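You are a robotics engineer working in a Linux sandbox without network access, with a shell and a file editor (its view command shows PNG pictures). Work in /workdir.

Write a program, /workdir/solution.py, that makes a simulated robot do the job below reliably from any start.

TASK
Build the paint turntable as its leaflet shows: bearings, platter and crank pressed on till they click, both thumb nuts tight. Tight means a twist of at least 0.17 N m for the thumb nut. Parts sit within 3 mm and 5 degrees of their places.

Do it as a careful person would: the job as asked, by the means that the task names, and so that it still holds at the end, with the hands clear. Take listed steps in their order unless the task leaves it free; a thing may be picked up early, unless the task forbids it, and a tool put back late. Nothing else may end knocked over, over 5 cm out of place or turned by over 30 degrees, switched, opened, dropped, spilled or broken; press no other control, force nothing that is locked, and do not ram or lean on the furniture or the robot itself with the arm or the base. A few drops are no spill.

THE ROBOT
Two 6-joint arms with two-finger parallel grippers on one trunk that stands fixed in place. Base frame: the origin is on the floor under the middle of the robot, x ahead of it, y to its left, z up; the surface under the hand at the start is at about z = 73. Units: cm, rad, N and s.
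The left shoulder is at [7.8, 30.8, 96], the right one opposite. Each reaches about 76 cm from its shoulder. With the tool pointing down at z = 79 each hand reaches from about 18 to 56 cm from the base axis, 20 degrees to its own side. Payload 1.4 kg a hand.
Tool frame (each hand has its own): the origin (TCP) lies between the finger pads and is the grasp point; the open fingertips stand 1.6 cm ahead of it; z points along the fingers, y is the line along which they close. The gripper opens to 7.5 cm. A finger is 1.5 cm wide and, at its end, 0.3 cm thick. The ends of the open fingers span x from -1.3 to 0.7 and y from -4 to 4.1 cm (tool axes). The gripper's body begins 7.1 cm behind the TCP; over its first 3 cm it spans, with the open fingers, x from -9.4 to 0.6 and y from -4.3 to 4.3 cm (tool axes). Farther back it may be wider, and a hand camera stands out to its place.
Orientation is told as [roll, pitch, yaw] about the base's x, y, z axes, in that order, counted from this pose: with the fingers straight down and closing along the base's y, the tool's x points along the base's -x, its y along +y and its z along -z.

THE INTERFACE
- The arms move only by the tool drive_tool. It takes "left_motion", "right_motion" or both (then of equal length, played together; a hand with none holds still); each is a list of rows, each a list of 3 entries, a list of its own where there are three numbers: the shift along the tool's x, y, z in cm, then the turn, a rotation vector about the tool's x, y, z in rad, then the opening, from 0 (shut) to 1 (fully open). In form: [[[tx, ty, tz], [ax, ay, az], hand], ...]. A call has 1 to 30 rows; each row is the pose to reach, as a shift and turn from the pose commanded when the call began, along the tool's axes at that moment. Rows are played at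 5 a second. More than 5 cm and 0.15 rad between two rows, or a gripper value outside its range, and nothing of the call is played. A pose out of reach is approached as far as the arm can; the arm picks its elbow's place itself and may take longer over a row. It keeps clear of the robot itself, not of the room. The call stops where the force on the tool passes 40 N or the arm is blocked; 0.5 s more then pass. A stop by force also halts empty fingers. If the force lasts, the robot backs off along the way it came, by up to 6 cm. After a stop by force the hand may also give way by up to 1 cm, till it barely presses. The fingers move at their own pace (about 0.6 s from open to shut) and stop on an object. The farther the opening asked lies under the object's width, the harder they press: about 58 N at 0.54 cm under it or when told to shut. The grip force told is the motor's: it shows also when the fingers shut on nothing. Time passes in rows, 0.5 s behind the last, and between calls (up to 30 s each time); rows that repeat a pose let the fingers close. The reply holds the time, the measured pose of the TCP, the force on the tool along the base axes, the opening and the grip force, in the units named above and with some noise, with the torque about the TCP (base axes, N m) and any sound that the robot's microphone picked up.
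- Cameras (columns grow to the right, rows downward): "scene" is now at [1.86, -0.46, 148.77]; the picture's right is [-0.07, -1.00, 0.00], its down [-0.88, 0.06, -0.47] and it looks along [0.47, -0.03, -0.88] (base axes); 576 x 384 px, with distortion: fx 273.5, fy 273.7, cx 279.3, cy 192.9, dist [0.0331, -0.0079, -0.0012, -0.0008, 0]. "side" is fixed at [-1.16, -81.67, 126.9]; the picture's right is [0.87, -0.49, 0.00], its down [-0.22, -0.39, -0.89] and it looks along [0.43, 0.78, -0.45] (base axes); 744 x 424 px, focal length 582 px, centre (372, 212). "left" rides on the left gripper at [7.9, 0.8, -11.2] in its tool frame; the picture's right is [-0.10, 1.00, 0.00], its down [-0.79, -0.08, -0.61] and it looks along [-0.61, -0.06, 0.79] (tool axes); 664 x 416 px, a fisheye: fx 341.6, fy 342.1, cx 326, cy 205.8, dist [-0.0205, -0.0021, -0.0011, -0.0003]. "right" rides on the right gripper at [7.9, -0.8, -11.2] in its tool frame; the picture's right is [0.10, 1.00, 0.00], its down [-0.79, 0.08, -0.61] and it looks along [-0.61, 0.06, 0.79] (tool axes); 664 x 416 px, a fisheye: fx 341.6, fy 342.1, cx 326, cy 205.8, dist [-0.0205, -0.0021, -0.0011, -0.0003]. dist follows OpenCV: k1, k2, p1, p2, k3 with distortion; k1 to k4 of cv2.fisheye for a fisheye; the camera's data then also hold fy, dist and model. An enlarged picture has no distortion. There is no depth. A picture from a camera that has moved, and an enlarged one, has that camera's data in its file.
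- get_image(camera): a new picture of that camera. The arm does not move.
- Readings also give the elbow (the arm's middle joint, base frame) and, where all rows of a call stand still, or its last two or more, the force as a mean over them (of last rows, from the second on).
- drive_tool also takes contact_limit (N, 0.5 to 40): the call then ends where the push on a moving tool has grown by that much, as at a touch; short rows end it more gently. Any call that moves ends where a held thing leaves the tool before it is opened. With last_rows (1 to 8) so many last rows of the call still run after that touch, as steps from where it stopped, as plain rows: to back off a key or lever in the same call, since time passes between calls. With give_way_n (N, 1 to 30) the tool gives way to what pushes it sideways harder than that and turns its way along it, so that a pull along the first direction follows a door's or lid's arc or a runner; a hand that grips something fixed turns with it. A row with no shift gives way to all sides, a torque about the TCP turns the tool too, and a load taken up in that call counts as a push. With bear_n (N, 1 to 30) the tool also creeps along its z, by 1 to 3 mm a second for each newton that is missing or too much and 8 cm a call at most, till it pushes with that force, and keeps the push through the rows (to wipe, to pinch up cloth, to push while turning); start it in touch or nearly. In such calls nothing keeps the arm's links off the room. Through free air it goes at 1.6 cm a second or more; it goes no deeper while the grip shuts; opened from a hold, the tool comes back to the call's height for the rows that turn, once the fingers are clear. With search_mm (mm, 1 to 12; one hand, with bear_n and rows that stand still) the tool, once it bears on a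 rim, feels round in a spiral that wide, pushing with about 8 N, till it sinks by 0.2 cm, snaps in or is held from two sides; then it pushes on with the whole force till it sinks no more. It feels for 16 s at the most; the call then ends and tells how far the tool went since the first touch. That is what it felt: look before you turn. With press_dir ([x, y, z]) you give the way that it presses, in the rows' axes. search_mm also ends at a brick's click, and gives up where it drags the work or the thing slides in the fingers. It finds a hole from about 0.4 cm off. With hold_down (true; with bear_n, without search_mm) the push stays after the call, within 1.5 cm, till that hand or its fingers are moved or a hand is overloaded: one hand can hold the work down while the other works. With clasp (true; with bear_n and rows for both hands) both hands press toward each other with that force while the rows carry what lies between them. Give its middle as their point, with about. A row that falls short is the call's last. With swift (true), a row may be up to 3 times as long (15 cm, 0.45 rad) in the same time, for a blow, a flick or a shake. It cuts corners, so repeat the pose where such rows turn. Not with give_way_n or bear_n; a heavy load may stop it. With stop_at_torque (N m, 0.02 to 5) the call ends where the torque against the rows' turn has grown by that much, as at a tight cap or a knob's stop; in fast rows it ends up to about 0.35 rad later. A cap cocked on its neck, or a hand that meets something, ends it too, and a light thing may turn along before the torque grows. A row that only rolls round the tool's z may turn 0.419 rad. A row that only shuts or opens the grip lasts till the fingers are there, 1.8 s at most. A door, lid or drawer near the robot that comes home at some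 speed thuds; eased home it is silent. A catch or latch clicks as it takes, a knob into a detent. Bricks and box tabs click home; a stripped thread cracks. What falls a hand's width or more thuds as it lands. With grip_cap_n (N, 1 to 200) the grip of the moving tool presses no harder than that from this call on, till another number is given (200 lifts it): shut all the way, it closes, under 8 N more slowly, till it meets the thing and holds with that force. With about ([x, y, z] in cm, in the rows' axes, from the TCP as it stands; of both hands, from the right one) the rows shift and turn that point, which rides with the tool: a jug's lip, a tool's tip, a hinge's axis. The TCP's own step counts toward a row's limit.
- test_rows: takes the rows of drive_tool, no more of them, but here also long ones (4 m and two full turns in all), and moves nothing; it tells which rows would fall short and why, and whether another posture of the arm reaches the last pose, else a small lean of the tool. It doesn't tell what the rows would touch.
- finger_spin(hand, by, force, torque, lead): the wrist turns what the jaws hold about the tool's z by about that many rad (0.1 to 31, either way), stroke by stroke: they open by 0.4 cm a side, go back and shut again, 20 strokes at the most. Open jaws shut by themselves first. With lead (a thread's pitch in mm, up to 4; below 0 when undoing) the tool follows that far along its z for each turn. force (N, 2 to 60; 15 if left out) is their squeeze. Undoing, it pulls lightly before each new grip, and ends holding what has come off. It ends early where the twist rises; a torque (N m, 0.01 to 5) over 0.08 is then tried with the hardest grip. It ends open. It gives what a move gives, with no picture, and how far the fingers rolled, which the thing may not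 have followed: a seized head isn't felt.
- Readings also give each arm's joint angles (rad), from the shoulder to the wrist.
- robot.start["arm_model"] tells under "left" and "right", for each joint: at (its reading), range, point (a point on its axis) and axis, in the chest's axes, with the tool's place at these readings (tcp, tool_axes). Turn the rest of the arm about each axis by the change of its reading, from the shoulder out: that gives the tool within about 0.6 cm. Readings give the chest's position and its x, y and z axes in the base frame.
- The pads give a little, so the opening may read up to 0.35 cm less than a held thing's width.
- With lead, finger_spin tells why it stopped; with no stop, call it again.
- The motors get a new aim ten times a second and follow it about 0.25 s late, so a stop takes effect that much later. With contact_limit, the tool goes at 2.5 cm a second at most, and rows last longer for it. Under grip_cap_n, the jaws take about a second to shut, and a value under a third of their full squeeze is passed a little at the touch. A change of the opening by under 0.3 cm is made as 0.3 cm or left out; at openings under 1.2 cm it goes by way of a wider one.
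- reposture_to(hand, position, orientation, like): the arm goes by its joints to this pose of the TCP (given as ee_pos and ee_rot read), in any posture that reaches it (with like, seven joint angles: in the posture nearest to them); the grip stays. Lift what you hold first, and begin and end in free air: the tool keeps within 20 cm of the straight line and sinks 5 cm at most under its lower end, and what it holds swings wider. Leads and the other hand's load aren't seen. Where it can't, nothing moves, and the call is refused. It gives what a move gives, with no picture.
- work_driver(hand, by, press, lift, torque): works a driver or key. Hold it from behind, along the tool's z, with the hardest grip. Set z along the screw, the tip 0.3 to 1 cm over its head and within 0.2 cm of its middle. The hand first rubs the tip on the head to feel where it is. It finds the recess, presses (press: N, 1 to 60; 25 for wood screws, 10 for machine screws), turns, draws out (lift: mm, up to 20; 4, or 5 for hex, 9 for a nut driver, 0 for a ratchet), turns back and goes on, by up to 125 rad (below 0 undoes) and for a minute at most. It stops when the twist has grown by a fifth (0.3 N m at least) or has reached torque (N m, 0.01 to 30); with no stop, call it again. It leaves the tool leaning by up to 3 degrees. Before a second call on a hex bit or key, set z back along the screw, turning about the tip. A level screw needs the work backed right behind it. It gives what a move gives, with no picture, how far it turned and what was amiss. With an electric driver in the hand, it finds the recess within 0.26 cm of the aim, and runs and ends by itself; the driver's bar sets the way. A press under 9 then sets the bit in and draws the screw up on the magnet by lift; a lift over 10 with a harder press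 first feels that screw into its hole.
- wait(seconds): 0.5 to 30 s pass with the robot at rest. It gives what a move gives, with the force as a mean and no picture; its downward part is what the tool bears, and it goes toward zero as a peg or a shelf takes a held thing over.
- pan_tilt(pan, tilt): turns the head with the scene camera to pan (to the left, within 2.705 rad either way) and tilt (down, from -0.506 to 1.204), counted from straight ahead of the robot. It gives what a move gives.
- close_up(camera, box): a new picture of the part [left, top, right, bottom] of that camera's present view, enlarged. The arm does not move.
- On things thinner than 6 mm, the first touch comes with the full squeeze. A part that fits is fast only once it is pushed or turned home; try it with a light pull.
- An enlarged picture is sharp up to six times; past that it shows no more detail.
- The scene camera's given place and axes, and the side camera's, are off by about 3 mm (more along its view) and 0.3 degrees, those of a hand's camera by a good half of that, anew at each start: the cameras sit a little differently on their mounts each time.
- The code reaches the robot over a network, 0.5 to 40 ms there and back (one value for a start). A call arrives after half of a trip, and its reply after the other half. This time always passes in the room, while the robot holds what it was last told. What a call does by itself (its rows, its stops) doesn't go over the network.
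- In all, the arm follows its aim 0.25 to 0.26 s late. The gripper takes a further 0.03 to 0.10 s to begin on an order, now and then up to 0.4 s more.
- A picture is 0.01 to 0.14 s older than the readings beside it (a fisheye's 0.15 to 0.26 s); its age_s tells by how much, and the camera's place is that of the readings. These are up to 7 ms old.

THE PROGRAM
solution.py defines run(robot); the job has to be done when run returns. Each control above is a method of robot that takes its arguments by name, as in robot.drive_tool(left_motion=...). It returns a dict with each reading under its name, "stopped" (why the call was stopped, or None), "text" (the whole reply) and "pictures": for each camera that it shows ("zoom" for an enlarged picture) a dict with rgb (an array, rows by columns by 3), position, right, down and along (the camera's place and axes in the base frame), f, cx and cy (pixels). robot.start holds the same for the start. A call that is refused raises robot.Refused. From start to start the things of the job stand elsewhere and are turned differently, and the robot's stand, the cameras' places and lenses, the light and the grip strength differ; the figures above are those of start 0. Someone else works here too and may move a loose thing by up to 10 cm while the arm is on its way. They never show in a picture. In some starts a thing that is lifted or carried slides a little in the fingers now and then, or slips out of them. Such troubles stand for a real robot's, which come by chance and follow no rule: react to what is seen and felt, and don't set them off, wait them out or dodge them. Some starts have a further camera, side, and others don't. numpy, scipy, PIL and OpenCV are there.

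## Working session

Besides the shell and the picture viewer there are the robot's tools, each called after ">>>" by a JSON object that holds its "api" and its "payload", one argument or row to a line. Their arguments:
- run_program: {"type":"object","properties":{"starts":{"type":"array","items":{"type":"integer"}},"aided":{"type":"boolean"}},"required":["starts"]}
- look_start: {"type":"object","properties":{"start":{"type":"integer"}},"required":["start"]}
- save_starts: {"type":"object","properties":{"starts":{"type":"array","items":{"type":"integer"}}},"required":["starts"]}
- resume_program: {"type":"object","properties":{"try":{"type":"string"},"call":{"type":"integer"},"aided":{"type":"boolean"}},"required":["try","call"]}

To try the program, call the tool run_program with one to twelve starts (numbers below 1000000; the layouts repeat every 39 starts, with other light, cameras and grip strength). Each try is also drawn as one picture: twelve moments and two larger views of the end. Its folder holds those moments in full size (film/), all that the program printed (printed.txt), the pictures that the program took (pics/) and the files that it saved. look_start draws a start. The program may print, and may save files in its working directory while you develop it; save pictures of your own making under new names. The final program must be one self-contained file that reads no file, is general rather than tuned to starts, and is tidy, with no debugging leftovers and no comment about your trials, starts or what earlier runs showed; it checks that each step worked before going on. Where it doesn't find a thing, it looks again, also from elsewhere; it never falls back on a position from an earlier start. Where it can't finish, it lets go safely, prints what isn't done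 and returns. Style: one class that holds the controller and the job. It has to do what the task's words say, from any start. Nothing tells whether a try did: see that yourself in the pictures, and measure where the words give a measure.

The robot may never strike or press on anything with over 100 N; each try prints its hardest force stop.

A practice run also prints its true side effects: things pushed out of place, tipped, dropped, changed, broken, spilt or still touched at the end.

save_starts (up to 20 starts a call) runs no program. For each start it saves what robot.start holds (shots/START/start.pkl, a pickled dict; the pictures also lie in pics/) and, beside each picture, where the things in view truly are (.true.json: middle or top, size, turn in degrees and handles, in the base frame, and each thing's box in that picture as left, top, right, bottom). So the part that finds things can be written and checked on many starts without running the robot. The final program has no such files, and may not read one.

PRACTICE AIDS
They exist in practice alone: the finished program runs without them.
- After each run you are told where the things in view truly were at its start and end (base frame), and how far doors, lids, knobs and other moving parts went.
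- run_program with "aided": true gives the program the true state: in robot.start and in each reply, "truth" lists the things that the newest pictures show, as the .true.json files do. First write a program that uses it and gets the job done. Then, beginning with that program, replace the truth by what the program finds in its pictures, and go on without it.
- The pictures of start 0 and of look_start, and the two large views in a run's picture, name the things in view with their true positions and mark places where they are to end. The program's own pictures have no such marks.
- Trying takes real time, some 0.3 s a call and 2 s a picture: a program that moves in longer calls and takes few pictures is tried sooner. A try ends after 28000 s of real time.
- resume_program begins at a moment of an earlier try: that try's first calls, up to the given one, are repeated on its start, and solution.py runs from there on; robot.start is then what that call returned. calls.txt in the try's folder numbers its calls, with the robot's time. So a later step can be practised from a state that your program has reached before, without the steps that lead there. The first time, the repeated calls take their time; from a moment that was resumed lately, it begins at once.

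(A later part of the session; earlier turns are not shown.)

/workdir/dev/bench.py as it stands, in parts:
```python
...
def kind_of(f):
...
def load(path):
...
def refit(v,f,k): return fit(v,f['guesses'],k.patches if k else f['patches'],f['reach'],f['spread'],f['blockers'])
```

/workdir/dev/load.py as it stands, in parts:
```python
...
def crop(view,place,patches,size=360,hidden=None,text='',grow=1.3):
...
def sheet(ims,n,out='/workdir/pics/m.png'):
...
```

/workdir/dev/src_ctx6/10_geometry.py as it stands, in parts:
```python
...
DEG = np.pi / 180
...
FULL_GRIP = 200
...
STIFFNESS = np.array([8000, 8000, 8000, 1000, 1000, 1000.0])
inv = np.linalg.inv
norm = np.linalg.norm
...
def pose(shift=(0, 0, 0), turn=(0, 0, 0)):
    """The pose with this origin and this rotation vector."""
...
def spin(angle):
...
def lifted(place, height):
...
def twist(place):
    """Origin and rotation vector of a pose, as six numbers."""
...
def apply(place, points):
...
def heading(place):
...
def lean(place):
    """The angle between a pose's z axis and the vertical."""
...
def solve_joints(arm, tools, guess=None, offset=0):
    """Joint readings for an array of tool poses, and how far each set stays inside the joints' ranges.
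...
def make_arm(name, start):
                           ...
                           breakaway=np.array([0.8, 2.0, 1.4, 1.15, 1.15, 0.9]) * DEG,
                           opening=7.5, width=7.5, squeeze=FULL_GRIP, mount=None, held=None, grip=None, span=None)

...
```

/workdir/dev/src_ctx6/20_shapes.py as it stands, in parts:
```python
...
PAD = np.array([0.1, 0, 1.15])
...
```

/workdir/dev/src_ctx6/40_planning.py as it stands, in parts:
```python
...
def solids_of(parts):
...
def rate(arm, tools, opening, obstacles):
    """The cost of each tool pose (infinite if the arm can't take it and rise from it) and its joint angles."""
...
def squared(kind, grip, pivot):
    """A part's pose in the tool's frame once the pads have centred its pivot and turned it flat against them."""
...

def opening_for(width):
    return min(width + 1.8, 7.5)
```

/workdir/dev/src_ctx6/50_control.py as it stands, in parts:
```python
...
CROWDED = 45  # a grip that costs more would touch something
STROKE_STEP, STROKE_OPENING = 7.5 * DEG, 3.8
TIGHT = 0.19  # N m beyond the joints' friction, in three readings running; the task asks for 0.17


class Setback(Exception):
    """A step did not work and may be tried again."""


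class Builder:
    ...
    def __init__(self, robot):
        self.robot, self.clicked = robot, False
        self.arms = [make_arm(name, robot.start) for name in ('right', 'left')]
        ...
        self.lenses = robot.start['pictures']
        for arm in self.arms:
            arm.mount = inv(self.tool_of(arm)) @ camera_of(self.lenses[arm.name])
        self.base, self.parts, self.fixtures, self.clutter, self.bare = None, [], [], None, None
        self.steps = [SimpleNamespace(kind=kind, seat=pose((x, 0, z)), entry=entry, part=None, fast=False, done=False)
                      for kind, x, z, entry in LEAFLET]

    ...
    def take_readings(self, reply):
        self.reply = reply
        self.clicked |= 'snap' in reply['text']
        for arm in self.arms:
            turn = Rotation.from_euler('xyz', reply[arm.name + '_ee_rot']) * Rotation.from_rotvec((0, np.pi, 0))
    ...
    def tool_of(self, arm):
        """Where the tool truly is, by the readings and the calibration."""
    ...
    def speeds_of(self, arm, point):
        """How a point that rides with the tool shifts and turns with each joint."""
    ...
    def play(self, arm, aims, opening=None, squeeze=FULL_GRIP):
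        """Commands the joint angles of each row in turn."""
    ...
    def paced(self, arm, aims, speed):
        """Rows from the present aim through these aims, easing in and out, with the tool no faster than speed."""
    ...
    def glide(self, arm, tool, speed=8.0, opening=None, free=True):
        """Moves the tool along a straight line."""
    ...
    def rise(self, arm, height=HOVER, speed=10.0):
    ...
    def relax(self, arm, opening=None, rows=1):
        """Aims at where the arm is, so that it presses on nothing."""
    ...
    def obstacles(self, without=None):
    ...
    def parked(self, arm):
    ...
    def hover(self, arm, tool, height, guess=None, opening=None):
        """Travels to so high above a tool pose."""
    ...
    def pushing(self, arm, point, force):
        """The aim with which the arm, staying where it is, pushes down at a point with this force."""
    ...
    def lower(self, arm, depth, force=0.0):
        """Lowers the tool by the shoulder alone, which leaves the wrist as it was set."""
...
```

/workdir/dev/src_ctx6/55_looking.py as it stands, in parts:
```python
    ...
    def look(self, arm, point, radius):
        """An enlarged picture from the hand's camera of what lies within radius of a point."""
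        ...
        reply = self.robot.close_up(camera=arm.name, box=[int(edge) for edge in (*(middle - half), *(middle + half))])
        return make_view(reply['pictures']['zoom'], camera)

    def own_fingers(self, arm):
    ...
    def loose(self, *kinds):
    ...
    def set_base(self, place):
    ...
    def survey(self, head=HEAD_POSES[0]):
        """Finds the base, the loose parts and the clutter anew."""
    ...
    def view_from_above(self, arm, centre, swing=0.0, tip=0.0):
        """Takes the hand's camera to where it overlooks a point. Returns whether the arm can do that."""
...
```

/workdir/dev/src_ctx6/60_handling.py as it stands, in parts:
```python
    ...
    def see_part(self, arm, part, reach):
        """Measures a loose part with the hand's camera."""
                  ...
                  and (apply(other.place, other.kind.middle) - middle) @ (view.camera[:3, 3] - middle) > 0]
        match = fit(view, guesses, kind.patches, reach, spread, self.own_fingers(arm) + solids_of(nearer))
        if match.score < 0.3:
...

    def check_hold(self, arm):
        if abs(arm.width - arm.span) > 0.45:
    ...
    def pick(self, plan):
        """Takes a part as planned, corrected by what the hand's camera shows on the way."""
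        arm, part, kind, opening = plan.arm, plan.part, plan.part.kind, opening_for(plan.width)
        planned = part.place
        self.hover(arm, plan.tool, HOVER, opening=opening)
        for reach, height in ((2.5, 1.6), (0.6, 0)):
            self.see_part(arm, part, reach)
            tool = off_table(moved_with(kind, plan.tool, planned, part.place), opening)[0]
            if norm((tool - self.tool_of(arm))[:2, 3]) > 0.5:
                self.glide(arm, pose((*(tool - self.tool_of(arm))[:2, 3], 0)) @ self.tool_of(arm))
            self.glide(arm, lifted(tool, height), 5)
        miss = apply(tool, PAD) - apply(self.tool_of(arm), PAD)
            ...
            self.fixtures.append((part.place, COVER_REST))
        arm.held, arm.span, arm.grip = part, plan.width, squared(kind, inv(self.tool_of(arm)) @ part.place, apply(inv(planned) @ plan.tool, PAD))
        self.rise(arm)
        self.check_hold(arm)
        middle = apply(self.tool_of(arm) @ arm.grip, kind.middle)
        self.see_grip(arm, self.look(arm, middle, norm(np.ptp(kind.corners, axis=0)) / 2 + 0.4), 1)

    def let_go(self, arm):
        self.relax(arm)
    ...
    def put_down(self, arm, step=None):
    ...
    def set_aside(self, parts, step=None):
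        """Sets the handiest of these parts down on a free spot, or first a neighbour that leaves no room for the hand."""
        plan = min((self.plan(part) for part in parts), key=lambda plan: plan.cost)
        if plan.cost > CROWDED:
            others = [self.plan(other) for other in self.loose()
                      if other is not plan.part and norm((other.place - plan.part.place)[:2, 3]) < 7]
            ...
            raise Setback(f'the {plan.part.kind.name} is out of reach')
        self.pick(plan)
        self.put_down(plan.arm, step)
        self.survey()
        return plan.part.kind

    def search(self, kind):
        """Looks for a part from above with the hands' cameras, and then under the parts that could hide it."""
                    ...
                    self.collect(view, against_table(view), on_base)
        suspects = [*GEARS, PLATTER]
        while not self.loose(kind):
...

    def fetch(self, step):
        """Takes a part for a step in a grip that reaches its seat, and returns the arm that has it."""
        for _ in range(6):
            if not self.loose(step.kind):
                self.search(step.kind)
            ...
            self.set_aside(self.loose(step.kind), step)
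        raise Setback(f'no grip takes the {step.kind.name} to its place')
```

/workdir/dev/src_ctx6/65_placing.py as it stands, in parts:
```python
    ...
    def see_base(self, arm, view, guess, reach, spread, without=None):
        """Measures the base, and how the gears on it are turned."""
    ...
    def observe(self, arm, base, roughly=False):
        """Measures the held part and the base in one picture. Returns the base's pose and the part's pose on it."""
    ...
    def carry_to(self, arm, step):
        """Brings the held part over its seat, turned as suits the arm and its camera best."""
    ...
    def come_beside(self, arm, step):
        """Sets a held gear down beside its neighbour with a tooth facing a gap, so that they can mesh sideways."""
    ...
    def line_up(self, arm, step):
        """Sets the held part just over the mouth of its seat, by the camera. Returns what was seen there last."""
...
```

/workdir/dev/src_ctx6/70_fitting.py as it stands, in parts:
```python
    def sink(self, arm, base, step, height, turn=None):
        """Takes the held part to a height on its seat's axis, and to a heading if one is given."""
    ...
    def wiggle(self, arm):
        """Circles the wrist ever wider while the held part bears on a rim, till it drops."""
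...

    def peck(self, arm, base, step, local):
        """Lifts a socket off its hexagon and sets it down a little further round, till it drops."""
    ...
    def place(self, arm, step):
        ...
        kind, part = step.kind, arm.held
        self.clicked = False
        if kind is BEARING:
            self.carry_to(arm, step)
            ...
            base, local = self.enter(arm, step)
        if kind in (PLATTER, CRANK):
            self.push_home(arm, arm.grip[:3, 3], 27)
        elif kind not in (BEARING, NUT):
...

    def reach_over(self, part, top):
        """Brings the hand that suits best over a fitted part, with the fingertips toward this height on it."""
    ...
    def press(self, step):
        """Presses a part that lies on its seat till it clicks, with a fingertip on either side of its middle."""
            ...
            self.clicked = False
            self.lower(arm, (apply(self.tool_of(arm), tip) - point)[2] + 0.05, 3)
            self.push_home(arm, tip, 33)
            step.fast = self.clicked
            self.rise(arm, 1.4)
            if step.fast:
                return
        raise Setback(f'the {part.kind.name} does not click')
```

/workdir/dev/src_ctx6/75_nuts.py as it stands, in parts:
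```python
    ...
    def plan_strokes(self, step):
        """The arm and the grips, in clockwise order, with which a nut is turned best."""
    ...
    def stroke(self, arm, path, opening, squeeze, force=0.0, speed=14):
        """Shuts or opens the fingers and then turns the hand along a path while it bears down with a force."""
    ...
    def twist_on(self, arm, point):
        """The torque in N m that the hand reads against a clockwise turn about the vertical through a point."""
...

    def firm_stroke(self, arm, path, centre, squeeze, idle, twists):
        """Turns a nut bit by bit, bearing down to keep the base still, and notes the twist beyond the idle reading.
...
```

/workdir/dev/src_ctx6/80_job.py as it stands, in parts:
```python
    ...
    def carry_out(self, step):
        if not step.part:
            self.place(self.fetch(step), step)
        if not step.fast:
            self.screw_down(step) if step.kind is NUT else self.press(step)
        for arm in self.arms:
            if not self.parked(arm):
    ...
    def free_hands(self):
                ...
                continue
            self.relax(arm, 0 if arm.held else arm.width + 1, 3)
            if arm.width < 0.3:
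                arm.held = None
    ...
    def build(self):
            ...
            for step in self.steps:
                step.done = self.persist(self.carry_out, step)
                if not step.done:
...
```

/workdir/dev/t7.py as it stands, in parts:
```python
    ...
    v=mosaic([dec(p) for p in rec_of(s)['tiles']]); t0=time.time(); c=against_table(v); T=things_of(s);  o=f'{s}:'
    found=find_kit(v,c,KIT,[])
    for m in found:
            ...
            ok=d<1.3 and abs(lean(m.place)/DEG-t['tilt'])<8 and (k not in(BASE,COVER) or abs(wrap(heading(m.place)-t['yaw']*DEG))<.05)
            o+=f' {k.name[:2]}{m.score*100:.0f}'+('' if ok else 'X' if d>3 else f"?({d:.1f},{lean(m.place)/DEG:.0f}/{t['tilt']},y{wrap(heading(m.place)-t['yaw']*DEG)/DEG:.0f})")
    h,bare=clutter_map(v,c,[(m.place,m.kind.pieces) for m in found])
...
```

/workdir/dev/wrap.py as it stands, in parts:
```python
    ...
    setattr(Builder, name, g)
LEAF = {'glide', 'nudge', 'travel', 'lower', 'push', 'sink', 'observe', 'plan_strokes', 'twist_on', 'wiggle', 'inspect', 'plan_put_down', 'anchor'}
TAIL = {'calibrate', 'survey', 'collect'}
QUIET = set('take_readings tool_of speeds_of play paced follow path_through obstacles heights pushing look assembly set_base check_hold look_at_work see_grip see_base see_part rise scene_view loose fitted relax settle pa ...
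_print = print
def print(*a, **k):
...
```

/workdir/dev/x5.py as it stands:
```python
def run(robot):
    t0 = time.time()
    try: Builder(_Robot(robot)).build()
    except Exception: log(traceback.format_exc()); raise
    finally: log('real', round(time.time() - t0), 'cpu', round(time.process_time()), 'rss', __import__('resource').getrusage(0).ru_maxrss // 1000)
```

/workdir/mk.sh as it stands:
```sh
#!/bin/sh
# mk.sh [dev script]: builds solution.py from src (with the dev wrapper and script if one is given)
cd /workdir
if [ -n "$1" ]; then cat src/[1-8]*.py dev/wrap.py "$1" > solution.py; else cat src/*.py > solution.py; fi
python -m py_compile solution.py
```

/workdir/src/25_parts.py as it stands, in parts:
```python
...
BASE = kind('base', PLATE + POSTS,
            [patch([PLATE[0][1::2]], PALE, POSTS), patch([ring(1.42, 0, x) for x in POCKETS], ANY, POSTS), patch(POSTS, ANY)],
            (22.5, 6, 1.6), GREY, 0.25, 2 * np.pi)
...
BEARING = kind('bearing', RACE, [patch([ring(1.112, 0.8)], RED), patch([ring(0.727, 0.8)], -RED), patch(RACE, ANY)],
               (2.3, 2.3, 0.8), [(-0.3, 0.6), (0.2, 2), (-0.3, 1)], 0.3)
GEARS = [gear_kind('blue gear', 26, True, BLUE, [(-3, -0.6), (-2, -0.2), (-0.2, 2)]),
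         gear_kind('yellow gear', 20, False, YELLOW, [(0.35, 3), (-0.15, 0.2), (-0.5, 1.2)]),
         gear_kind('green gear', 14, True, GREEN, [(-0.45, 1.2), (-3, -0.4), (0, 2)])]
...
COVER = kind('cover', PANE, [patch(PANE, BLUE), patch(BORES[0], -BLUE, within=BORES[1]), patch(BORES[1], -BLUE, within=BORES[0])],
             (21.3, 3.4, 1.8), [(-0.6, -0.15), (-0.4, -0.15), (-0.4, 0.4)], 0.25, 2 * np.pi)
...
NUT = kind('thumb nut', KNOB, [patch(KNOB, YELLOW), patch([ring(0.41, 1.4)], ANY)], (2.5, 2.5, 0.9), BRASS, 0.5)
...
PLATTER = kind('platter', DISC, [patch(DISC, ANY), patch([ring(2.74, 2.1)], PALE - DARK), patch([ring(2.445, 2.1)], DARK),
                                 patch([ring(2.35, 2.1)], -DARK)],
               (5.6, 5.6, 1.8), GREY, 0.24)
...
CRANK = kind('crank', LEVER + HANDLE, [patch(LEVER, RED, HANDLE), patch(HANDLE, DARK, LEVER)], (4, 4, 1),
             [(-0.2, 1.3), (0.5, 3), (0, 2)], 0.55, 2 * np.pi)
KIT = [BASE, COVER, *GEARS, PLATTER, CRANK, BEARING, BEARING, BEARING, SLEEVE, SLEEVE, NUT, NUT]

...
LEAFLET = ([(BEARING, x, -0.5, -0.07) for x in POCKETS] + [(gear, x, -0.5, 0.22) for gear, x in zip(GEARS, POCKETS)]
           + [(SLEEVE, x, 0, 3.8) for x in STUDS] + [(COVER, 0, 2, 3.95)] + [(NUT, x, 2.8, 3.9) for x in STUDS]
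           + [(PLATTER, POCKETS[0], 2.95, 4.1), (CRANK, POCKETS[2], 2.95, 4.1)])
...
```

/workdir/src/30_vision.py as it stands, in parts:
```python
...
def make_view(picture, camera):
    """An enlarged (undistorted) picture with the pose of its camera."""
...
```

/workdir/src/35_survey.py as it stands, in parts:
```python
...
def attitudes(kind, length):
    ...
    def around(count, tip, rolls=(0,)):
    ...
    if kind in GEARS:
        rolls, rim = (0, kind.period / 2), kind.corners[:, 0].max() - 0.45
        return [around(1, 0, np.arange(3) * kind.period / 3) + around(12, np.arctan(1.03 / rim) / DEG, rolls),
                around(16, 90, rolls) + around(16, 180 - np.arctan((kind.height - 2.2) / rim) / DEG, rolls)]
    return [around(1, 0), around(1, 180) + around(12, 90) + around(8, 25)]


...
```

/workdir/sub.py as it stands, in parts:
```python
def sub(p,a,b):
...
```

```bash
cd /workdir && python dev/stat.py runs/035* runs/036* | cut -c1-330; grep -h "pick(.*platter" runs/03[56]*/log.txt | cut -c14-100
```

```text
035_start12 beL0!@42 beL0@62p15 beL8@137p15 beR16@189p21 blR15@246 yeR2@280o8 grR0@332o8 slL0@392 slL46@439o6w1 coR0@491w1 thR0!@549 th!@614 th!@638 th!@663 th@687 thR0@780 plL8@907o11e2w2p15 crR17@1005o7Sp15 real 2730 cpu 88 rss 236
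035_start7 beR8@39p21 beR0@96p21 beR8@147p21 blR23@202 yeR1@240o7 grR1@298 slR0@338 slR8!@376 slR8@391 coR0@433 thR0@472 thR16@603 plL8!@755o13e2w2S plR0@880p15 crR1@925o11e2w1Sp15 real 2132 cpu 63 rss 295
036_start0 beR8@40p15 beR32@79p21 beR8@134Sp21 blR15@229 yeR18@273o6S grR7@346o8 slR0@401 slR16@442 coR0!@477S coR1@517 thR0@567 thR0@731 plR16@871o17e4p21 crR7@981o14e3SSp21 real 2965 cpu 103 rss 266
036_start1 beR32!@39p9 be!@105p15 be!@128p9 be!@150p15 be!@172p15 be!@192p9 be!@213p15 real 406 cpu 48 rss 240
036_start2 beL8@39p21 beL8@107p21 beL24@168p15 blR40@239 yeL39@291o6 grL24@339o8 slL8@388 slR0@419 coR24@458 thL24@498w1 thR0@697 plL40!@865 plL40!@887S plL24@921o17e4p21 crR1!@1039o7e2SS crR1@1138o9p21 real 3513 cpu 91 rss 234
036_start21 beR0@41p21 beR8@104p15 beL24@162p21 blR24@209 yeR6@251 grR9!@291S grR9!@339 grR9!@354 grR9!@369 grR10!@384 grR10!@400 grR10!@415 real 670 cpu 59 rss 247
036_start26 beL0@41p15 beL8@113p21 beL0@170p15 blR1@209 yeL1@249o9 grR8!@310 grR18!@326 grR17!@342 grR26!@357 grR25!@373 grR16!@388 grR25!@403 real 654 cpu 60 rss 235
036_start4 beR16@40p15 beL40@80p21 beL7!@147 beR32@174Sp15 blR37@257 yeL26@298o9 grR8@382o7 slR24@441 slR0@497o7 coR8@567o6 thR16@630 thR16@855 plL33@1011o17e4p15 crR0!@1132o18e3Sp21 cr!@1321 cr!@1335 cr!@1349 cr!@1363 crR4!@1377S crR22!@1418 real 4325 cpu 148 rss 248
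036_start5 beR8@41p21 beR8@89p21 beR32@134p15 blR32@187 yeR7@236o9 grR32@292o8 slR0@347 slL24@383w1 coR1@431 thR0!@480 th!@656 th!@673 th@695 thR0@735 plR39!@892o10e3S plR0@982o17e3p21 crR44!@1146 crR44!@1164 crR44!@1182 crR44!@1201 crR44!@1219 crR44!@1237 crR44!@1256 real 3769 cpu 122 rss 234
   pick(left platter c1.3 w5.5 tilt8 at [46.65 11.24 73.01] lean 1)
   pick(left platter c1.6 w5.5 tilt8 at [48.73  6.7  73.01] lean 1)
   pick(right platter c0.8 w5.5 tilt0 at [27.48  2.65 73.  ] lean 0)
   pick(right platter c2.4 w5.5 tilt16 at [44.61  7.77 73.01] lean 1)
   pick(left platter c6.8 w5.5 tilt40 at [67.16 14.4  73.01] lean 1)
   pick(left platter c6.8 w5.5 tilt40 at [67.16 14.4  73.01] lean 1)
   pick(left platter c3.0 w5.5 tilt24 at [57.1  17.4  73.01] lean 0)
   pick(left platter c4.5 w5.5 tilt33 at [59.34 12.6  73.02] lean 1)
   pick(right platter c7.4 w5.5 tilt39 at [65.39 -6.16 73.01] lean 1)
   pick(right platter c0.5 w5.5 tilt0 at [ 37.66 -35.15  73.01] lean 0)
```

```bash
cd /workdir && python - <<'E'
from sub import *
# ---- control
cut('50',"TIGHT = 0.19","\n\nclass Setback","""CLICKING, KEYED = (BEARING, PLATTER, CRANK), (PLATTER, CRANK)
""")
sub('50',"self.robot, self.clicked = robot, False","self.robot, self.step, self.clicked = robot, None, False")
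sub('50',"""entry=entry, part=None, fast=False, done=False)
                      for kind, x, z, entry in LEAFLET]""","""entry=entry, part=None, done=False, doubted=False,
                                      turns=0.0, idle=[], twists=[]) for kind, x, z, entry in LEAFLET]""")
sub('10',"held=None, grip=None, span=None)","held=None, grip=None, span=None,\n                           clarity=1.0)")
# ---- handling
cut('60',"        match = fit(view, guesses, kind.patches, reach, spread, self.own_fingers(arm) + solids_of(nearer))","    def check_hold",'''        blockers = self.own_fingers(arm) + solids_of(nearer)
        match = fit(view, guesses, kind.patches, reach, spread, blockers)
        if match.score < 0.4 and reach > 1 and kind is not COVER:
            floor = apply(part.place, kind.corners)[:, 2].min()
            for turns in attitudes(kind, 0):
                guesses = [resting(view, kind, turn, middle, floor) for turn in turns]
                other = fit(view, guesses, kind.patches, reach, [0.7, 0.7, 0.5, 0.1, 0.1, 0.1], blockers)
                match = other if other.score > max(match.score + 0.08, 0.38) else match
        if match.score < (0.22 if kind is COVER else 0.3):
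            raise Setback(f'the {kind.name} is not where it was')
        part.place = match.place

    def see_grip(self, arm, view, slack):
        """Measures how the held part sits in the hand; slack, about 1 for a fresh grip, is how much of a slide to expect."""
        tool, kind = self.tool_of(arm), arm.held.kind
        spread = np.array([0.3, 0.1, 0.3, 0.005, 0.05, 0.01] if kind is COVER else [0.3, 0.3, 0.3, 0.06, 0.06, 0.08])
        match = fit(view, [tool @ arm.grip], kind.patches, 0.4 + 0.6 * slack, slack * spread, self.own_fingers(arm))
        if match.score < 0.8 * arm.clarity:
            guesses = [tool @ pose(PAD, (0, turn, 0)) @ pose(-PAD) @ arm.grip for turn in (0, -0.15, 0.15, -0.3, 0.3)]
            slid = fit(view, guesses, kind.patches, 1.3, 1.5 * spread, self.own_fingers(arm))
            match = slid if slid.score > match.score + 0.04 else match
        if match.score < (0.15 if kind is COVER else 0.2):
            raise Setback(f'the {kind.name} is not seen in the hand')
        arm.grip, arm.clarity = inv(tool) @ match.place, match.score

''')
sub('60','''"""Takes a part as planned, corrected by what the hand's camera shows on the way."""''','''"""Takes a part as planned, corrected by what the hand's camera shows on the way.

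        Returns False, with the hand empty, if the part turns out to lie another way and needs a new plan.
        """''')
sub('60',"""            self.see_part(arm, part, reach)
""","""            self.see_part(arm, part, reach)
            change = inv(planned) @ part.place
            if height and (norm(twist(change)[3:]) if kind.hold.headings else lean(change)) > 14 * DEG:
                return False
""")
sub('60',"""        arm.held, arm.span, arm.grip = part, plan.width, squared(kind, inv(self.tool_of(arm)) @ part.place, apply(inv(planned) @ plan.tool, PAD))
""","""        arm.held, arm.span, arm.clarity = part, plan.width, 0.5
        arm.grip = squared(kind, inv(self.tool_of(arm)) @ part.place, apply(inv(planned) @ plan.tool, PAD))
""")
sub('60',"""norm(np.ptp(kind.corners, axis=0)) / 2 + 0.4), 1)
""","""norm(np.ptp(kind.corners, axis=0)) / 2 + 0.4), 1)
        return True
""")
sub('60',"""        self.pick(plan)
        self.put_down(plan.arm, step)
        self.survey()
        return plan.part.kind
""","""        if not self.pick(plan):
            return None
        self.put_down(plan.arm, step)
        self.survey()
        return plan.part.kind
""")
sub('60','''or first a neighbour that leaves no room for the hand."""''','''or first a neighbour that leaves no room for the hand.

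        Returns the kind of part that was moved, if any.
        """''')
cut('60',"        suspects = [*GEARS, PLATTER]","    def fetch",'''        moved = []
        while not self.loose(kind):
            parts = [part for part in self.loose(*GEARS, PLATTER)
                     if part.kind not in moved and self.clutter[cell_of(part.place[:3, 3])] == 0]
            if not parts or len(moved) > 6:
                raise Setback(f'no {kind.name} is in sight')
            moved.append(self.set_aside([part for part in parts if part.kind in GEARS] or parts))

''')
cut('60',"        for _ in range(6):\n            if not self.loose(step.kind)","        raise Setback(f'no grip takes",'''        for attempt in range(7):
            if not self.loose(step.kind):
                self.search(step.kind)
            plan = min((self.plan(part, step) for part in self.loose(step.kind)), key=lambda plan: plan.cost)
            if plan.cost > 30 or step.kind is PLATTER and not attempt and lean(plan.tool) < 152 * DEG:
                self.set_aside(self.loose(step.kind), step)
            elif self.pick(plan):
                return plan.arm
''')
# ---- placing
sub('65',"""        if kind in (PLATTER, CRANK):
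            costs += 0.5 * np.minimum(np.max([np.roll(costs, -k) for k in range(7)], 0), 60)""","""        if kind in KEYED:
            costs += 0.5 * np.minimum(np.max([np.roll(costs, k) for k in range(-3, 4)], 0), 60)""")
# ---- fitting
cut('70',"    def peck(","    def reach_over",'''    def twist_in(self, arm, base, step, local):
        """Turns a socket to and fro, as far as the hand has room, while it bears on its hexagon, till it drops."""
        turns = heading(local) + 12 * DEG * np.arange(-4, 5)
        tools = np.array([base @ pose((step.seat[0, 3], 0, step.entry - 0.5)) @ spin(turn) @ inv(arm.grip) for turn in turns])
        costs, angles = rate(arm, tools, arm.width, self.obstacles())
        free = (costs < CROWDED) & (np.abs(angles - arm.read).max(1) < 1.2)
        for k in (5, 6, 7, 8, 4, 3, 2, 1, 0):
            if free[min(k, 4):max(k, 4) + 1].all():
                self.sink(arm, base, step, step.entry - 0.9, turns[k])
                if (inv(base) @ self.tool_of(arm) @ arm.grip)[2, 3] < step.entry - 0.6:
                    return

    def enter(self, arm, step):
        """Starts the held part on its seat. Returns the base's pose."""
        keyed = step.kind in KEYED
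        for attempt in range(5):
            if keyed or not attempt:
                self.carry_to(arm, step)
            if step.kind in GEARS[1:]:
                self.come_beside(arm, step)
            base, local = self.line_up(arm, step)
            self.lower(arm, max(local[2, 3] - step.entry + 0.1, 0), 1.0)
            for stalled in (False, True):
                if stalled:
                    self.twist_in(arm, base, step, local) if keyed else self.wiggle(arm)
                self.sink(arm, base, step, step.entry - 0.75 - 0.15 * keyed)
                base, local = self.observe(arm, base)
                if self.clicked or local[2, 3] < step.entry - 0.35 - 0.15 * keyed:
                    return base
            self.rise(arm, 1.2 + keyed, 4)
        raise Setback(f'the {step.kind.name} does not go on')

    def push(self, arm, point, force):
        """Presses down through a point of the tool for a moment, and eases off again within the same call."""
        light, firm = (self.pushing(arm, apply(self.tool_of(arm), point), each) for each in (2, force))
        rows = self.paced(arm, [firm], 15)
        self.play(arm, rows + [firm] * 2 + list(np.linspace(firm, light, len(rows) + 1)[1:]) + [light])

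    def push_home(self, arm, point, forces):
        """Presses harder and harder until something clicks."""
        for force in forces:
            if not self.clicked:
                self.push(arm, point, force)
        self.relax(arm)

    def leave(self, arm, step):
        """Lets go of the held part on its seat."""
        kind, part = step.kind, arm.held
        self.let_go(arm)
        turn = 0 if kind is COVER else heading(inv(self.base.place) @ part.place)
        step.part, part.seat = part, lifted(step.seat, 0.55 * (kind is NUT)) @ spin(turn)
        self.set_base(self.base.place)

    def place(self, arm, step):
        """Puts the held part on its seat, and checks it there unless it has clicked."""
        if step.kind is BEARING:
            self.carry_to(arm, step)
            self.lower(arm, self.line_up(arm, step)[1][2, 3] + 0.2, 1)
        else:
            base = self.enter(arm, step)
            if step.kind in KEYED:
                self.push_home(arm, arm.grip[:3, 3], (14, 21, 28))
            elif step.kind is not NUT:
                self.sink(arm, base, step, step.seat[2, 3] - 0.1)
        self.leave(arm, step)
        self.rise(arm, 2.5)
        if not self.clicked:
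            self.inspect(arm, step)

    def inspect(self, arm, step):
        """Checks that a part sits at its place, and returns the base's pose.

        A part that sits badly, or twice running is not seen, counts as loose again, unless it is threaded on.
        """
        kind, part = step.kind, step.part
        doubted, step.doubted = step.doubted, True
        view = self.look(arm, apply(part.place, kind.middle), 12 if kind is COVER else 7.5)
        base = self.see_base(arm, view, self.base.place, 0.8, [0.3, 0.3, 0.2, 0.01, 0.01, 0.03], part)
        turns = (0, kind.period / 3, -kind.period / 3) if kind in GEARS else (0, 0.3, -0.3) if kind is CRANK else (0,)
        match = fit(view, [base @ part.seat @ spin(turn) for turn in turns], kind.patches, 0.5,
                    [0.03, 0.03, 0.4, 0.03, 0.03, 0.1 if len(turns) > 1 else 0.01], self.own_fingers(arm))
        local, seen = inv(base) @ match.place, match.score > (0.17 if kind is COVER else 0.25)
        allowance = step.entry - step.seat[2, 3] - 0.1 if kind in (NUT, *CLICKING) else 0.25
        if seen and abs(local[2, 3] - step.seat[2, 3]) < allowance and lean(local) < 0.1:
            part.seat = lifted(step.seat, (local - step.seat)[2, 3] * (kind is NUT)) @ spin(0 if kind is COVER else heading(local))
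        elif step.turns < 1.5:
            if doubted:
                step.part, step.doubted, step.turns, part.seat = None, False, 0.0, None
            raise Setback(f'the {kind.name} does not sit at its place')
        step.doubted = False
        return base

    def inspect_again(self, step):
        """Checks a part that is in doubt from above."""
        middle = step.part.place[:3, 3]
        for arm in sorted(self.arms, key=lambda arm: norm(arm.points[0] - middle)):
            if self.view_from_above(arm, middle):
                return self.inspect(arm, step)
        raise Setback(f'the {step.kind.name} cannot be seen')

''')
cut('70',"            self.clicked = False\n            self.lower(arm, (apply","        raise Setback(f'the {part.kind.name} does not click')",'''            self.lower(arm, (apply(self.tool_of(arm), tip) - point)[2] + 0.05, 3)
            self.push_home(arm, tip, (14, 21, 27, 32))
            self.rise(arm, 1.4)
            if self.clicked:
                return
''')
sub('70','''        A part that sits badly, or twice running is not seen, counts as loose again, unless it is threaded on.''','''        A part that fails this check twice running counts as loose again, unless it is threaded on.''')
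# ---- nuts
cut('75',"    def firm_stroke(",None,'''    def firm_stroke(self, arm, step, path, centre):
        """Turns a nut bit by bit, bearing down to keep the base still, and notes the twist beyond the idle reading."""
        force = min(13, 7 * DEG / np.abs(self.speeds_of(arm, centre)[2] / STIFFNESS).max())
        while len(path) > 1 and not tight(step.twists):
            count = 1 if max(step.twists[-4:], default=0) > 0.12 else 3
            self.stroke(arm, path[:count + 1], 0, FULL_GRIP, force, 6)
            step.twists.append(self.twist_on(arm, centre) - np.median(step.idle or [0.14]))
            path = path[count:]
        self.relax(arm)

    def screw_down(self, step):
        """Runs a nut down with light strokes, in which the pads would slip, and tightens it with firm ones."""
        plan = self.plan_strokes(step)
        arm, part, sweep = plan.arm, step.part, (len(plan.holds) - 1) * STROKE_STEP / (2 * np.pi)
        self.hover(arm, self.base.place @ step.seat @ plan.holds[0], 2.5, plan.angles[0], STROKE_OPENING)
        for _ in range(int(10 / sweep)):
            nut = self.inspect(arm, step) @ pose(part.seat[:3, 3])
            path, back = (solve_joints(arm, lifted(nut, height) @ plan.holds, plan.angles, arm.offset)[0] for height in (0, 0.8))
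            self.glide(arm, nut @ plan.holds[0], 4)
            if step.turns < 6.5 and not step.twists and (part.seat - step.seat)[2, 3] > 0.18:
                self.stroke(arm, path, 0, 8, 2)
                step.idle.append(self.twist_on(arm, nut[:3, 3]))
            else:
                self.firm_stroke(arm, step, path, nut[:3, 3])
            step.turns += sweep
            if tight(step.twists):
                part.seat = step.seat
                self.relax(arm, STROKE_OPENING, 2)
                self.rise(arm, 2.5)
                return
            self.stroke(arm, np.vstack([arm.read, back[::-1]]), STROKE_OPENING, 8)
        raise Setback('the thumb nut does not get tight')
''')
sub('40',"def opening_for(width):","""def tight(twists):
    \"\"\"Whether these readings of a nut's twist, good to about 0.06 N m each, bear out the 0.17 N m that is asked.\"\"\"
    second, highest = sorted([0, 0, *twists])[-2:]
    return highest > 0.27 or second > 0.2


def opening_for(width):""")
# ---- job
cut('80',"        if not step.fast:","        for arm in self.arms:\n            if not self.parked(arm):\n                self.rise(arm, 3)",'''        elif step.doubted:
            self.inspect_again(step)
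        if step.kind is NUT and not tight(step.twists):
            self.screw_down(step)
        if step.kind in CLICKING and not self.clicked:
            self.press(step)
''')
sub('80',"""            self.relax(arm, 0 if arm.held else arm.width + 1, 3)
""","""            if arm.held and self.clicked:
                self.leave(arm, self.step)
            self.relax(arm, 0 if arm.held else arm.width + 1, 3)
""")
sub('80',"""                step.done = self.persist""","""                self.step, self.clicked = step, False
                step.done = self.persist""")
E
cat > dev/t27.py <<'E'
exec(open('/workdir/dev/bench.py').read())
ims=[]
for p in '036_start21/v327 036_start21/v372 036_start26/v329 036_start26/v345 036_start26/v360'.split():
    v,F=load('/workdir/runs/'+p+'.pkl'); f=F[0]; k=kind_of(f); t0=time.time()
    m=refit(v,f,k); pl=f['guesses'][0]; s=f'{m.score:.2f}'
    for turns in attitudes(k,0):
        o=fit(v,[resting(v,k,t,apply(pl,k.middle),apply(pl,k.corners)[:,2].min()) for t in turns],k.patches,f['reach'],[.7,.7,.5,.1,.1,.1],f['blockers'])
        s+=f' {o.score:.2f}'
        if o.score>m.score+.08: m=o
    print(p,s,'lean',lean(pl)/DEG,lean(m.place)/DEG,m.place[:3,3],time.time()-t0); ims.append(crop(v,m.place,k.patches,300))
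sheet(ims,5)
E
python dev/t27.py
```

```text
036_start21/v327 0.19 0.54 0.58 lean 12.314212074244704 44.62742223863191 [34.36  8.02 73.74] 0.5010604858398438
036_start21/v372 0.32 0.48 0.23 lean 1.3845760755155634 40.79077411687208 [34.36  7.98 73.53] 0.676201343536377
036_start26/v329 0.08 0.06 0.08 lean 25.0420376838074 18.094719788262278 [ 25.31 -19.72  74.48] 0.6761515140533447
036_start26/v345 0.27 0.46 0.26 lean 24.526873171121746 42.1400878480923 [ 19.51 -18.19  73.15] 0.703376054763794
036_start26/v360 0.23 0.46 0.24 lean 25.722600716509817 42.09063232913934 [ 19.52 -18.24  73.12] 0.6823732852935791
```

View /workdir/pics/m.png

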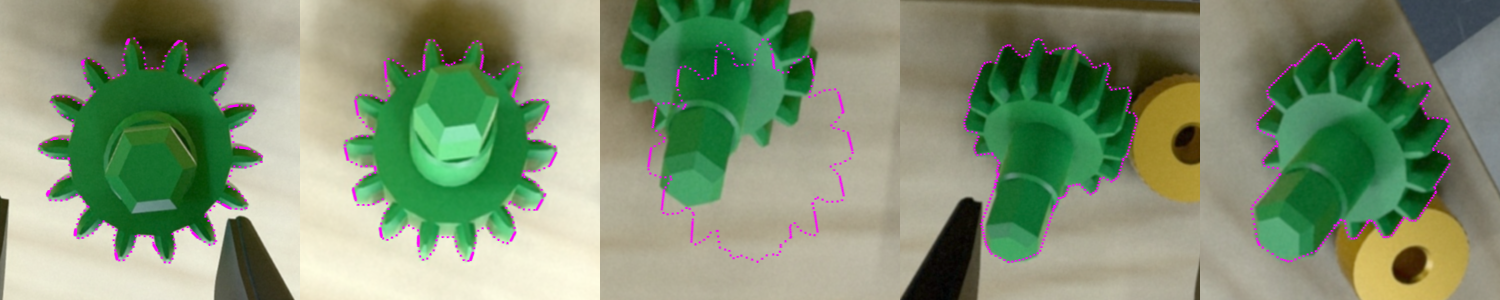

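```bash
cd /workdir && python - <<'E'
from sub import *
cut('70',"    def inspect(self","    def reach_over",'''    def see_seat(self, arm, step):
        """Measures a part that was put in place. Returns the base's pose, and the part's pose on it if it is seen."""
        kind, part = step.kind, step.part
        view = self.look(arm, apply(part.place, kind.middle), 12 if kind is COVER else 7.5)
        base = self.see_base(arm, view, self.base.place, 0.8, [0.3, 0.3, 0.2, 0.01, 0.01, 0.03], part)
        turns = (0, kind.period / 3, -kind.period / 3) if kind in GEARS else (0, 0.3, -0.3) if kind is CRANK else (0,)
        match = fit(view, [base @ part.seat @ spin(turn) for turn in turns], kind.patches, 0.5,
                    [0.03, 0.03, 0.4, 0.03, 0.03, 0.1 if len(turns) > 1 else 0.01], self.own_fingers(arm))
        return base, inv(base) @ match.place if match.score > (0.17 if kind is COVER else 0.25) else None

    def inspect(self, arm, step):
        """Checks that a part sits at its place, and returns the base's pose."""
        step.doubted = True
        base, local = self.see_seat(arm, step)
        if sits(step, local):
            height, turn = (local - step.seat)[2, 3] * (step.kind is NUT), heading(local) * (step.kind is not COVER)
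            step.part.seat = lifted(step.seat, height) @ spin(turn)
        elif step.turns < THREADED:
            raise Setback(f'the {step.kind.name} does not sit at its place')
        step.doubted = False
        return base

    def second_opinion(self, step):
        """Looks from above at a part that failed its check, and takes it for loose if it fails again."""
        part = step.part
        for arm in sorted(self.arms, key=lambda arm: norm(arm.points[0] - part.place[:3, 3])):
            if step.doubted and self.view_from_above(arm, part.place[:3, 3]):
                base, local = self.see_seat(arm, step)
                step.doubted = False
                if not sits(step, local) and step.turns < THREADED:
                    step.part, step.turns, part.seat = None, 0.0, None
                    if local is None:
                        self.survey()
                    else:
                        part.place = base @ local

''')
sub('40',"def tight(twists):",'''def sits(step, local):
    """Whether a part with this pose on the base is at its place, or started there if it has yet to be driven home."""
    allowance = step.entry - step.seat[2, 3] - 0.1 if step.kind in (NUT, *CLICKING) else 0.25
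    return local is not None and abs(local[2, 3] - step.seat[2, 3]) < allowance and lean(local) < 0.1


def tight(twists):''')
sub('50',"CLICKING, KEYED = (BEARING, PLATTER, CRANK), (PLATTER, CRANK)\n","THREADED = 1.5  # turns after which a nut cannot be lifted off\n")
sub('25',"KIT = [BASE,","CLICKING, KEYED = (BEARING, PLATTER, CRANK), (PLATTER, CRANK)\nKIT = [BASE,")
sub('80',"""        if not step.part:
            self.place(self.fetch(step), step)
        elif step.doubted:
            self.inspect_again(step)
""","""        if step.doubted:
            self.second_opinion(step)
        if not step.part:
            self.place(self.fetch(step), step)
""")
sub('55',"""        return make_view(reply['pictures']['zoom'], camera)""","""        self.clicked |= 'snap' in reply['text']
        return make_view(reply['pictures']['zoom'], camera)""")
E
sed -i "s/found=find_kit(v,c,KIT,\[\])/found=find_kit(v,c,KIT,[],np.zeros(GRID_SHAPE),1.2)/; s/o+=f' {k.name\[:2\]}{m.score\*100:.0f}'+('' if ok else /o+='' if ok and m.score>k.least+.05 else f' {k.name[:2]}{m.score*100:.0f}'+('' if ok else /" dev/t7.py
(python dev/t7.py $(seq 0 19) > /tmp/a.txt &  python dev/t7.py $(seq 20 38) > /tmp/b.txt; wait); cat /tmp/a.txt /tmp/b.txt
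```

```text
0: gr49?(0.6,41/18,y5) 13 5s
1: 14 4s
2: 14 5s
3: 13 5s
4: 13 5s
5: 14 5s
6: 14 5s
7: 14 4s
8: 14 5s
9: 14 5s
10: 14 5s
11: 14 4s
12: 14 6sTraceback (most recent call last):
  File "/workdir/dev/t7.py", line 5, in <module>
    v=mosaic([dec(p) for p in rec_of(s)['tiles']]); t0=time.time(); c=against_table(v); T=things_of(s);  o=f'{s}:'
                              ~~~~~~^^^
  File "<string>", line 9, in rec_of
IndexError: list index out of range
Traceback (most recent call last):
  File "/workdir/dev/t7.py", line 5, in <module>
    v=mosaic([dec(p) for p in rec_of(s)['tiles']]); t0=time.time(); c=against_table(v); T=things_of(s);  o=f'{s}:'
                              ~~~~~~^^^
  File "<string>", line 9, in rec_of
IndexError: list index out of range
```

```bash
cd /workdir && ls runs/01[5-9]*/rec.pkl | sed 's/.*start//; s/\/.*//' | sort -n | tr '\n' ' '; L=$(ls runs/01[5-9]*/rec.pkl | sed 's/.*start//; s/\/.*//' | sort -n | awk '$1>12'); python dev/t7.py $L; cat summ2.py | head -30
```

```text
0 1 2 3 4 5 6 7 8 9 10 11 12 21 21: 14 5s
import json,glob,sys,os,pickle
import numpy as np
def things_of(s):
    things={}
    for f in sorted(glob.glob(f'shots/{s}/pics/*.true.json')):
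        j=json.load(open(f))
        for t in j['things']:
            things[(t['name'],tuple(t.get('centre',t.get('top'))))]=t
    return [t for k,t in sorted(things.items())]
if __name__=='__main__':
  for s in range(40):
    d=pickle.load(open(f'shots/{s}/start.pkl','rb'))
    T=things_of(s)
    def g(n): return [t for t in T if t['name']==n]
    o=f"{s:2d} side={'side' in d['pictures']:d} "
    for n,a in [('turntable base','B'),('clear cover','C'),('blue gear','b'),('yellow gear','y'),('green gear','g'),('red crank','k'),('white platter','p')]:
        for t in g(n):
            c=t['centre']
            o+=f"{a}({c[0]:.0f},{c[1]:.0f},{c[2]:.1f}"+(f",y{t['yaw']:.0f}" if a in 'BC' else '')+(f",t{t['tilt']}" if t['tilt'] else '')+") "
    odd=[(t['name'],t['centre'],t['tilt']) for t in T if t['name'] in('ball bearing','thumb nut','spacer sleeve') and (t['tilt'] or t['foot_top_z'][0]!=73.0)]
    print(o,len(g('ball bearing')),len(g('thumb nut')),len(g('spacer sleeve')),odd)
  al=np.array([t['centre'] for s in range(40) for t in things_of(s) if t['name'] in ('ball bearing','thumb nut','spacer sleeve','blue gear','yellow gear','green gear','red crank','white platter')])
  print(al.min(0),al.max(0))
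  print(set(t['name'] for s in range(40) for t in things_of(s)))
```

```bash
cd /workdir && python - <<'E'
from sub import *
cut('35',"        rolls, rim = (0, kind.period / 2)","    return [around(1, 0), around(1, 180)","""        rolls, rim = (0, kind.period / 2), kind.corners[:, 0].max() - 0.45
        on_stub, on_top = np.degrees(np.arctan2([1.03, 2.2 - kind.height], [rim, -rim]) % np.pi)
        return [around(1, 0, np.arange(3) * kind.period / 3) + around(6, on_stub / 2, rolls) + around(12, on_stub, rolls),
                around(16, 90, rolls) + around(16, 180 - on_top, rolls)]
""")
E
python - <<'E'
import numpy as np
for h,rim in((4.68,1.13),(4.68,2.33),(3.37,1.73)): print(np.degrees(np.arctan2([1.03, 2.2 - h], [rim, -rim]) % np.pi))
E
python dev/t7.py 0 3 4 21; python summ2.py | head -39 | cut -c1-150 | sed 's/side=//; s/,7[3-9]\.[0-9]//g'
```

```text
[42.34931032 65.50384744]
[23.84830862 46.78619179]
[30.76854168 34.070512  ]
0: 13 5s
3: 13 5s
4: 13 6s
21: 14 5s
 0 1 B(36,-17,y-84) C(27,-14,y-90) b(52,-14) y(56,-7,t29) g(34,1,t18) k(41,0,t90) p(45,8)  3 2 2 []
 1 1 B(58,-7,y-98) C(42,-9,y-90) b(67,-9) y(63,12) g(48,-23) k(48,-12,t90) p(48,11)  3 2 2 []
 2 1 B(50,-0,y-115) C(37,-4,y-90) b(62,-4) y(62,4) g(42,17) k(38,-20,t90) p(68,15)  3 2 2 []
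 3 1 B(46,-13,y-88) C(37,-14,y-90) b(58,-7,t8) y(29,-22) g(57,2) k(57,-29,t90) p(42,6)  3 2 2 []
 4 1 B(51,-9,y-87) C(37,-9,y-88) b(58,-7,t22) y(40,6) g(45,12) k(37,-27,t90) p(58,12)  3 2 2 []
 5 1 B(47,-20,y101) C(37,-14,y-90) b(62,-14) y(47,3) g(65,-38) k(55,-36,t90) p(66,-6,t4)  3 2 2 []
 6 1 B(36,-18,y-97) C(27,-14,y-90) b(47,-4,t22) y(52,-36) g(44,-32) k(55,-29,t90) p(32,8)  3 2 2 []
 7 1 B(38,-12,y-91) C(27,-14,y-90) b(47,-21,t22) y(36,10) g(30,-29) k(53,-31,t90) p(49,7)  3 2 2 []
 8 1 B(44,-19,y-91) C(32,-19,y-90) b(47,-43) y(53,-9) g(62,-17) k(40,-35,t90) p(50,-0)  3 2 2 []
 9 1 B(41,-15,y-81) C(32,-14,y-90) b(47,-34) y(60,-36) g(40,2) k(30,-38,t90) p(61,-0)  3 2 2 []
10 1 B(47,-27,y104) C(37,-19,y-90) b(66,-29,t10) y(58,-31) g(33,-35) k(66,-44,t90) p(53,4)  3 2 2 []
11 1 B(38,-19,y-90) C(27,-19,y-90) b(52,-19) y(45,-5) g(43,-40) k(54,-41,t90) p(29,-3)  3 2 2 []
12 1 B(37,-10,y-84) C(27,-8,y-89) b(52,-9) y(47,-28) g(38,-28) k(46,2,t90) p(47,11)  3 2 2 []
13 1 B(34,-5,y-87) C(27,-9,y-90) b(39,18) y(44,0) g(35,11) k(47,-9,t90) p(54,16)  3 2 2 []
14 1 B(45,-21,y-104) C(32,-14,y-90) b(62,-24,t22) y(61,-5,t29) g(45,4) k(44,-39,t90) p(53,9)  3 2 2 []
15 1 B(36,-5,y-84) C(27,-4,y-90) b(47,2,t22) y(44,13) g(28,-24) k(51,-28,t90) p(54,14)  3 2 2 []
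16 1 B(48,0,y-90) C(37,1,y-90) b(35,24) y(48,22) g(66,-5) k(42,-16,t90) p(61,22)  3 2 2 []
17 1 B(40,-18,y86) C(27,-14,y-90) b(52,-14) y(55,4) g(57,-38) k(47,-33,t90) p(39,4)  3 2 2 []
18 1 B(41,-14,y91) C(32,-14,y-90) b(61,-37) y(60,1) g(47,-31) k(52,-29,t90) p(40,3)  3 2 2 []
19 1 B(39,-10,y-94) C(27,-9,y-90) b(42,-29) y(48,-19) g(55,-23) k(56,-31,t90) p(50,10)  3 2 2 []
20 1 B(38,-19,y-90) C(27,-19,y-90) b(50,-40) y(59,1) g(32,-28) k(28,-42,t90) p(45,-0)  3 2 2 []
21 1 B(47,-6,y-107) C(32,-9,y-90) b(62,-36) y(52,-32) g(34,5,t113) k(37,-32,t90) p(58,15)  3 2 2 []
22 1 B(42,-11,y88) C(27,1,y-88) b(52,1) y(56,-25) g(40,18) k(54,-10,t90) p(51,19)  3 2 2 []
23 1 B(42,-3,y-98) C(33,-4,y-91) b(57,-4) y(61,5,t29) g(51,10) k(61,-25,t90) p(59,17)  3 2 2 []
24 1 B(48,-14,y-90) C(37,-14,y-90) b(62,-14) y(58,-23) g(65,-30) k(47,-32,t90) p(51,5)  3 2 2 []
25 1 B(40,-10,y-79) C(32,-9,y-90) b(57,-9) y(53,0) g(31,-31) k(43,-33,t90) p(48,15)  3 2 2 []
26 1 B(37,-0,y89) C(27,-4,y-90) b(41,-20) y(50,17) g(38,-27) k(54,-23,t90) p(27,12)  3 2 2 []
27 1 B(39,-8,y-89) C(27,-9,y-90) b(55,-24) y(48,3) g(46,-15) k(49,-33,t90) p(54,12)  3 2 2 []
28 1 B(38,-9,y-90) C(27,-9,y-90) b(50,9) y(41,12) g(39,-34) k(57,-7,t90) p(24,8)  3 2 2 []
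29 1 B(35,-16,y-89) C(27,-19,y-90) b(52,-19) y(58,2) g(42,-32) k(48,-45,t90) p(48,-1)  3 2 2 []
30 1 B(43,-8,y-95) C(32,-4,y-90) b(45,14) y(53,-8,t29) g(51,-26) k(61,-19,t90) p(56,13)  3 2 2 []
31 1 B(48,-4,y-90) C(37,-4,y-90) b(64,-29) y(58,-21) g(43,-22) k(43,-2,t90) p(60,17)  3 2 2 []
32 1 B(43,-18,y-92) C(32,-14,y-90) b(51,-10) y(58,-1) g(52,-35) k(35,-34,t90) p(48,8)  3 2 2 []
33 1 B(40,-23,y-96) C(27,-19,y-90) b(52,-19) y(48,-12,t29) g(46,-3) k(28,-34,t90) p(55,-1)  3 2 2 []
34 1 B(49,-3,y93) C(37,-4,y-90) b(62,4) y(45,14) g(66,-19) k(46,-21,t90) p(56,16)  3 2 2 []
35 1 B(49,-18,y115) C(37,-14,y-90) b(62,-14) y(47,5) g(63,-35) k(56,-35,t90) p(34,9)  3 2 2 []
36 1 B(46,-4,y-93) C(37,-4,y-90) b(61,-20) y(55,-9) g(30,6) k(35,-24,t90) p(53,16)  3 2 2 []
37 1 B(47,1,y-92) C(37,1,y-90) b(67,1,t22) y(56,16) g(48,19) k(67,-10,t90) p(64,23)  3 2 2 []
38 1 B(35,-16,y-93) C(27,-9,y-90) b(52,-9) y(56,-2,t29) g(45,-18) k(49,-24,t90) p(42,2)  3 2 2 []
```

```bash
cd /workdir && python - <<'E'
from sub import *
sub('35',"np.degrees(np.arctan2([1.03, 2.2 - kind.height], [rim, -rim]) % np.pi)","np.degrees(np.arctan2([1.03, kind.height - 2.2], rim))")
E
sed -i "s/'wiggle', 'inspect', 'plan_put_down'/'wiggle', 'inspect', 'plan_put_down'/; s/stroke persist build prepare/stroke persist build prepare see_seat/" dev/wrap.py
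./mk.sh dev/x5.py && python -m pyflakes solution.py 2>&1 | head
```

```text
python3.13: No module named pyflakes
```

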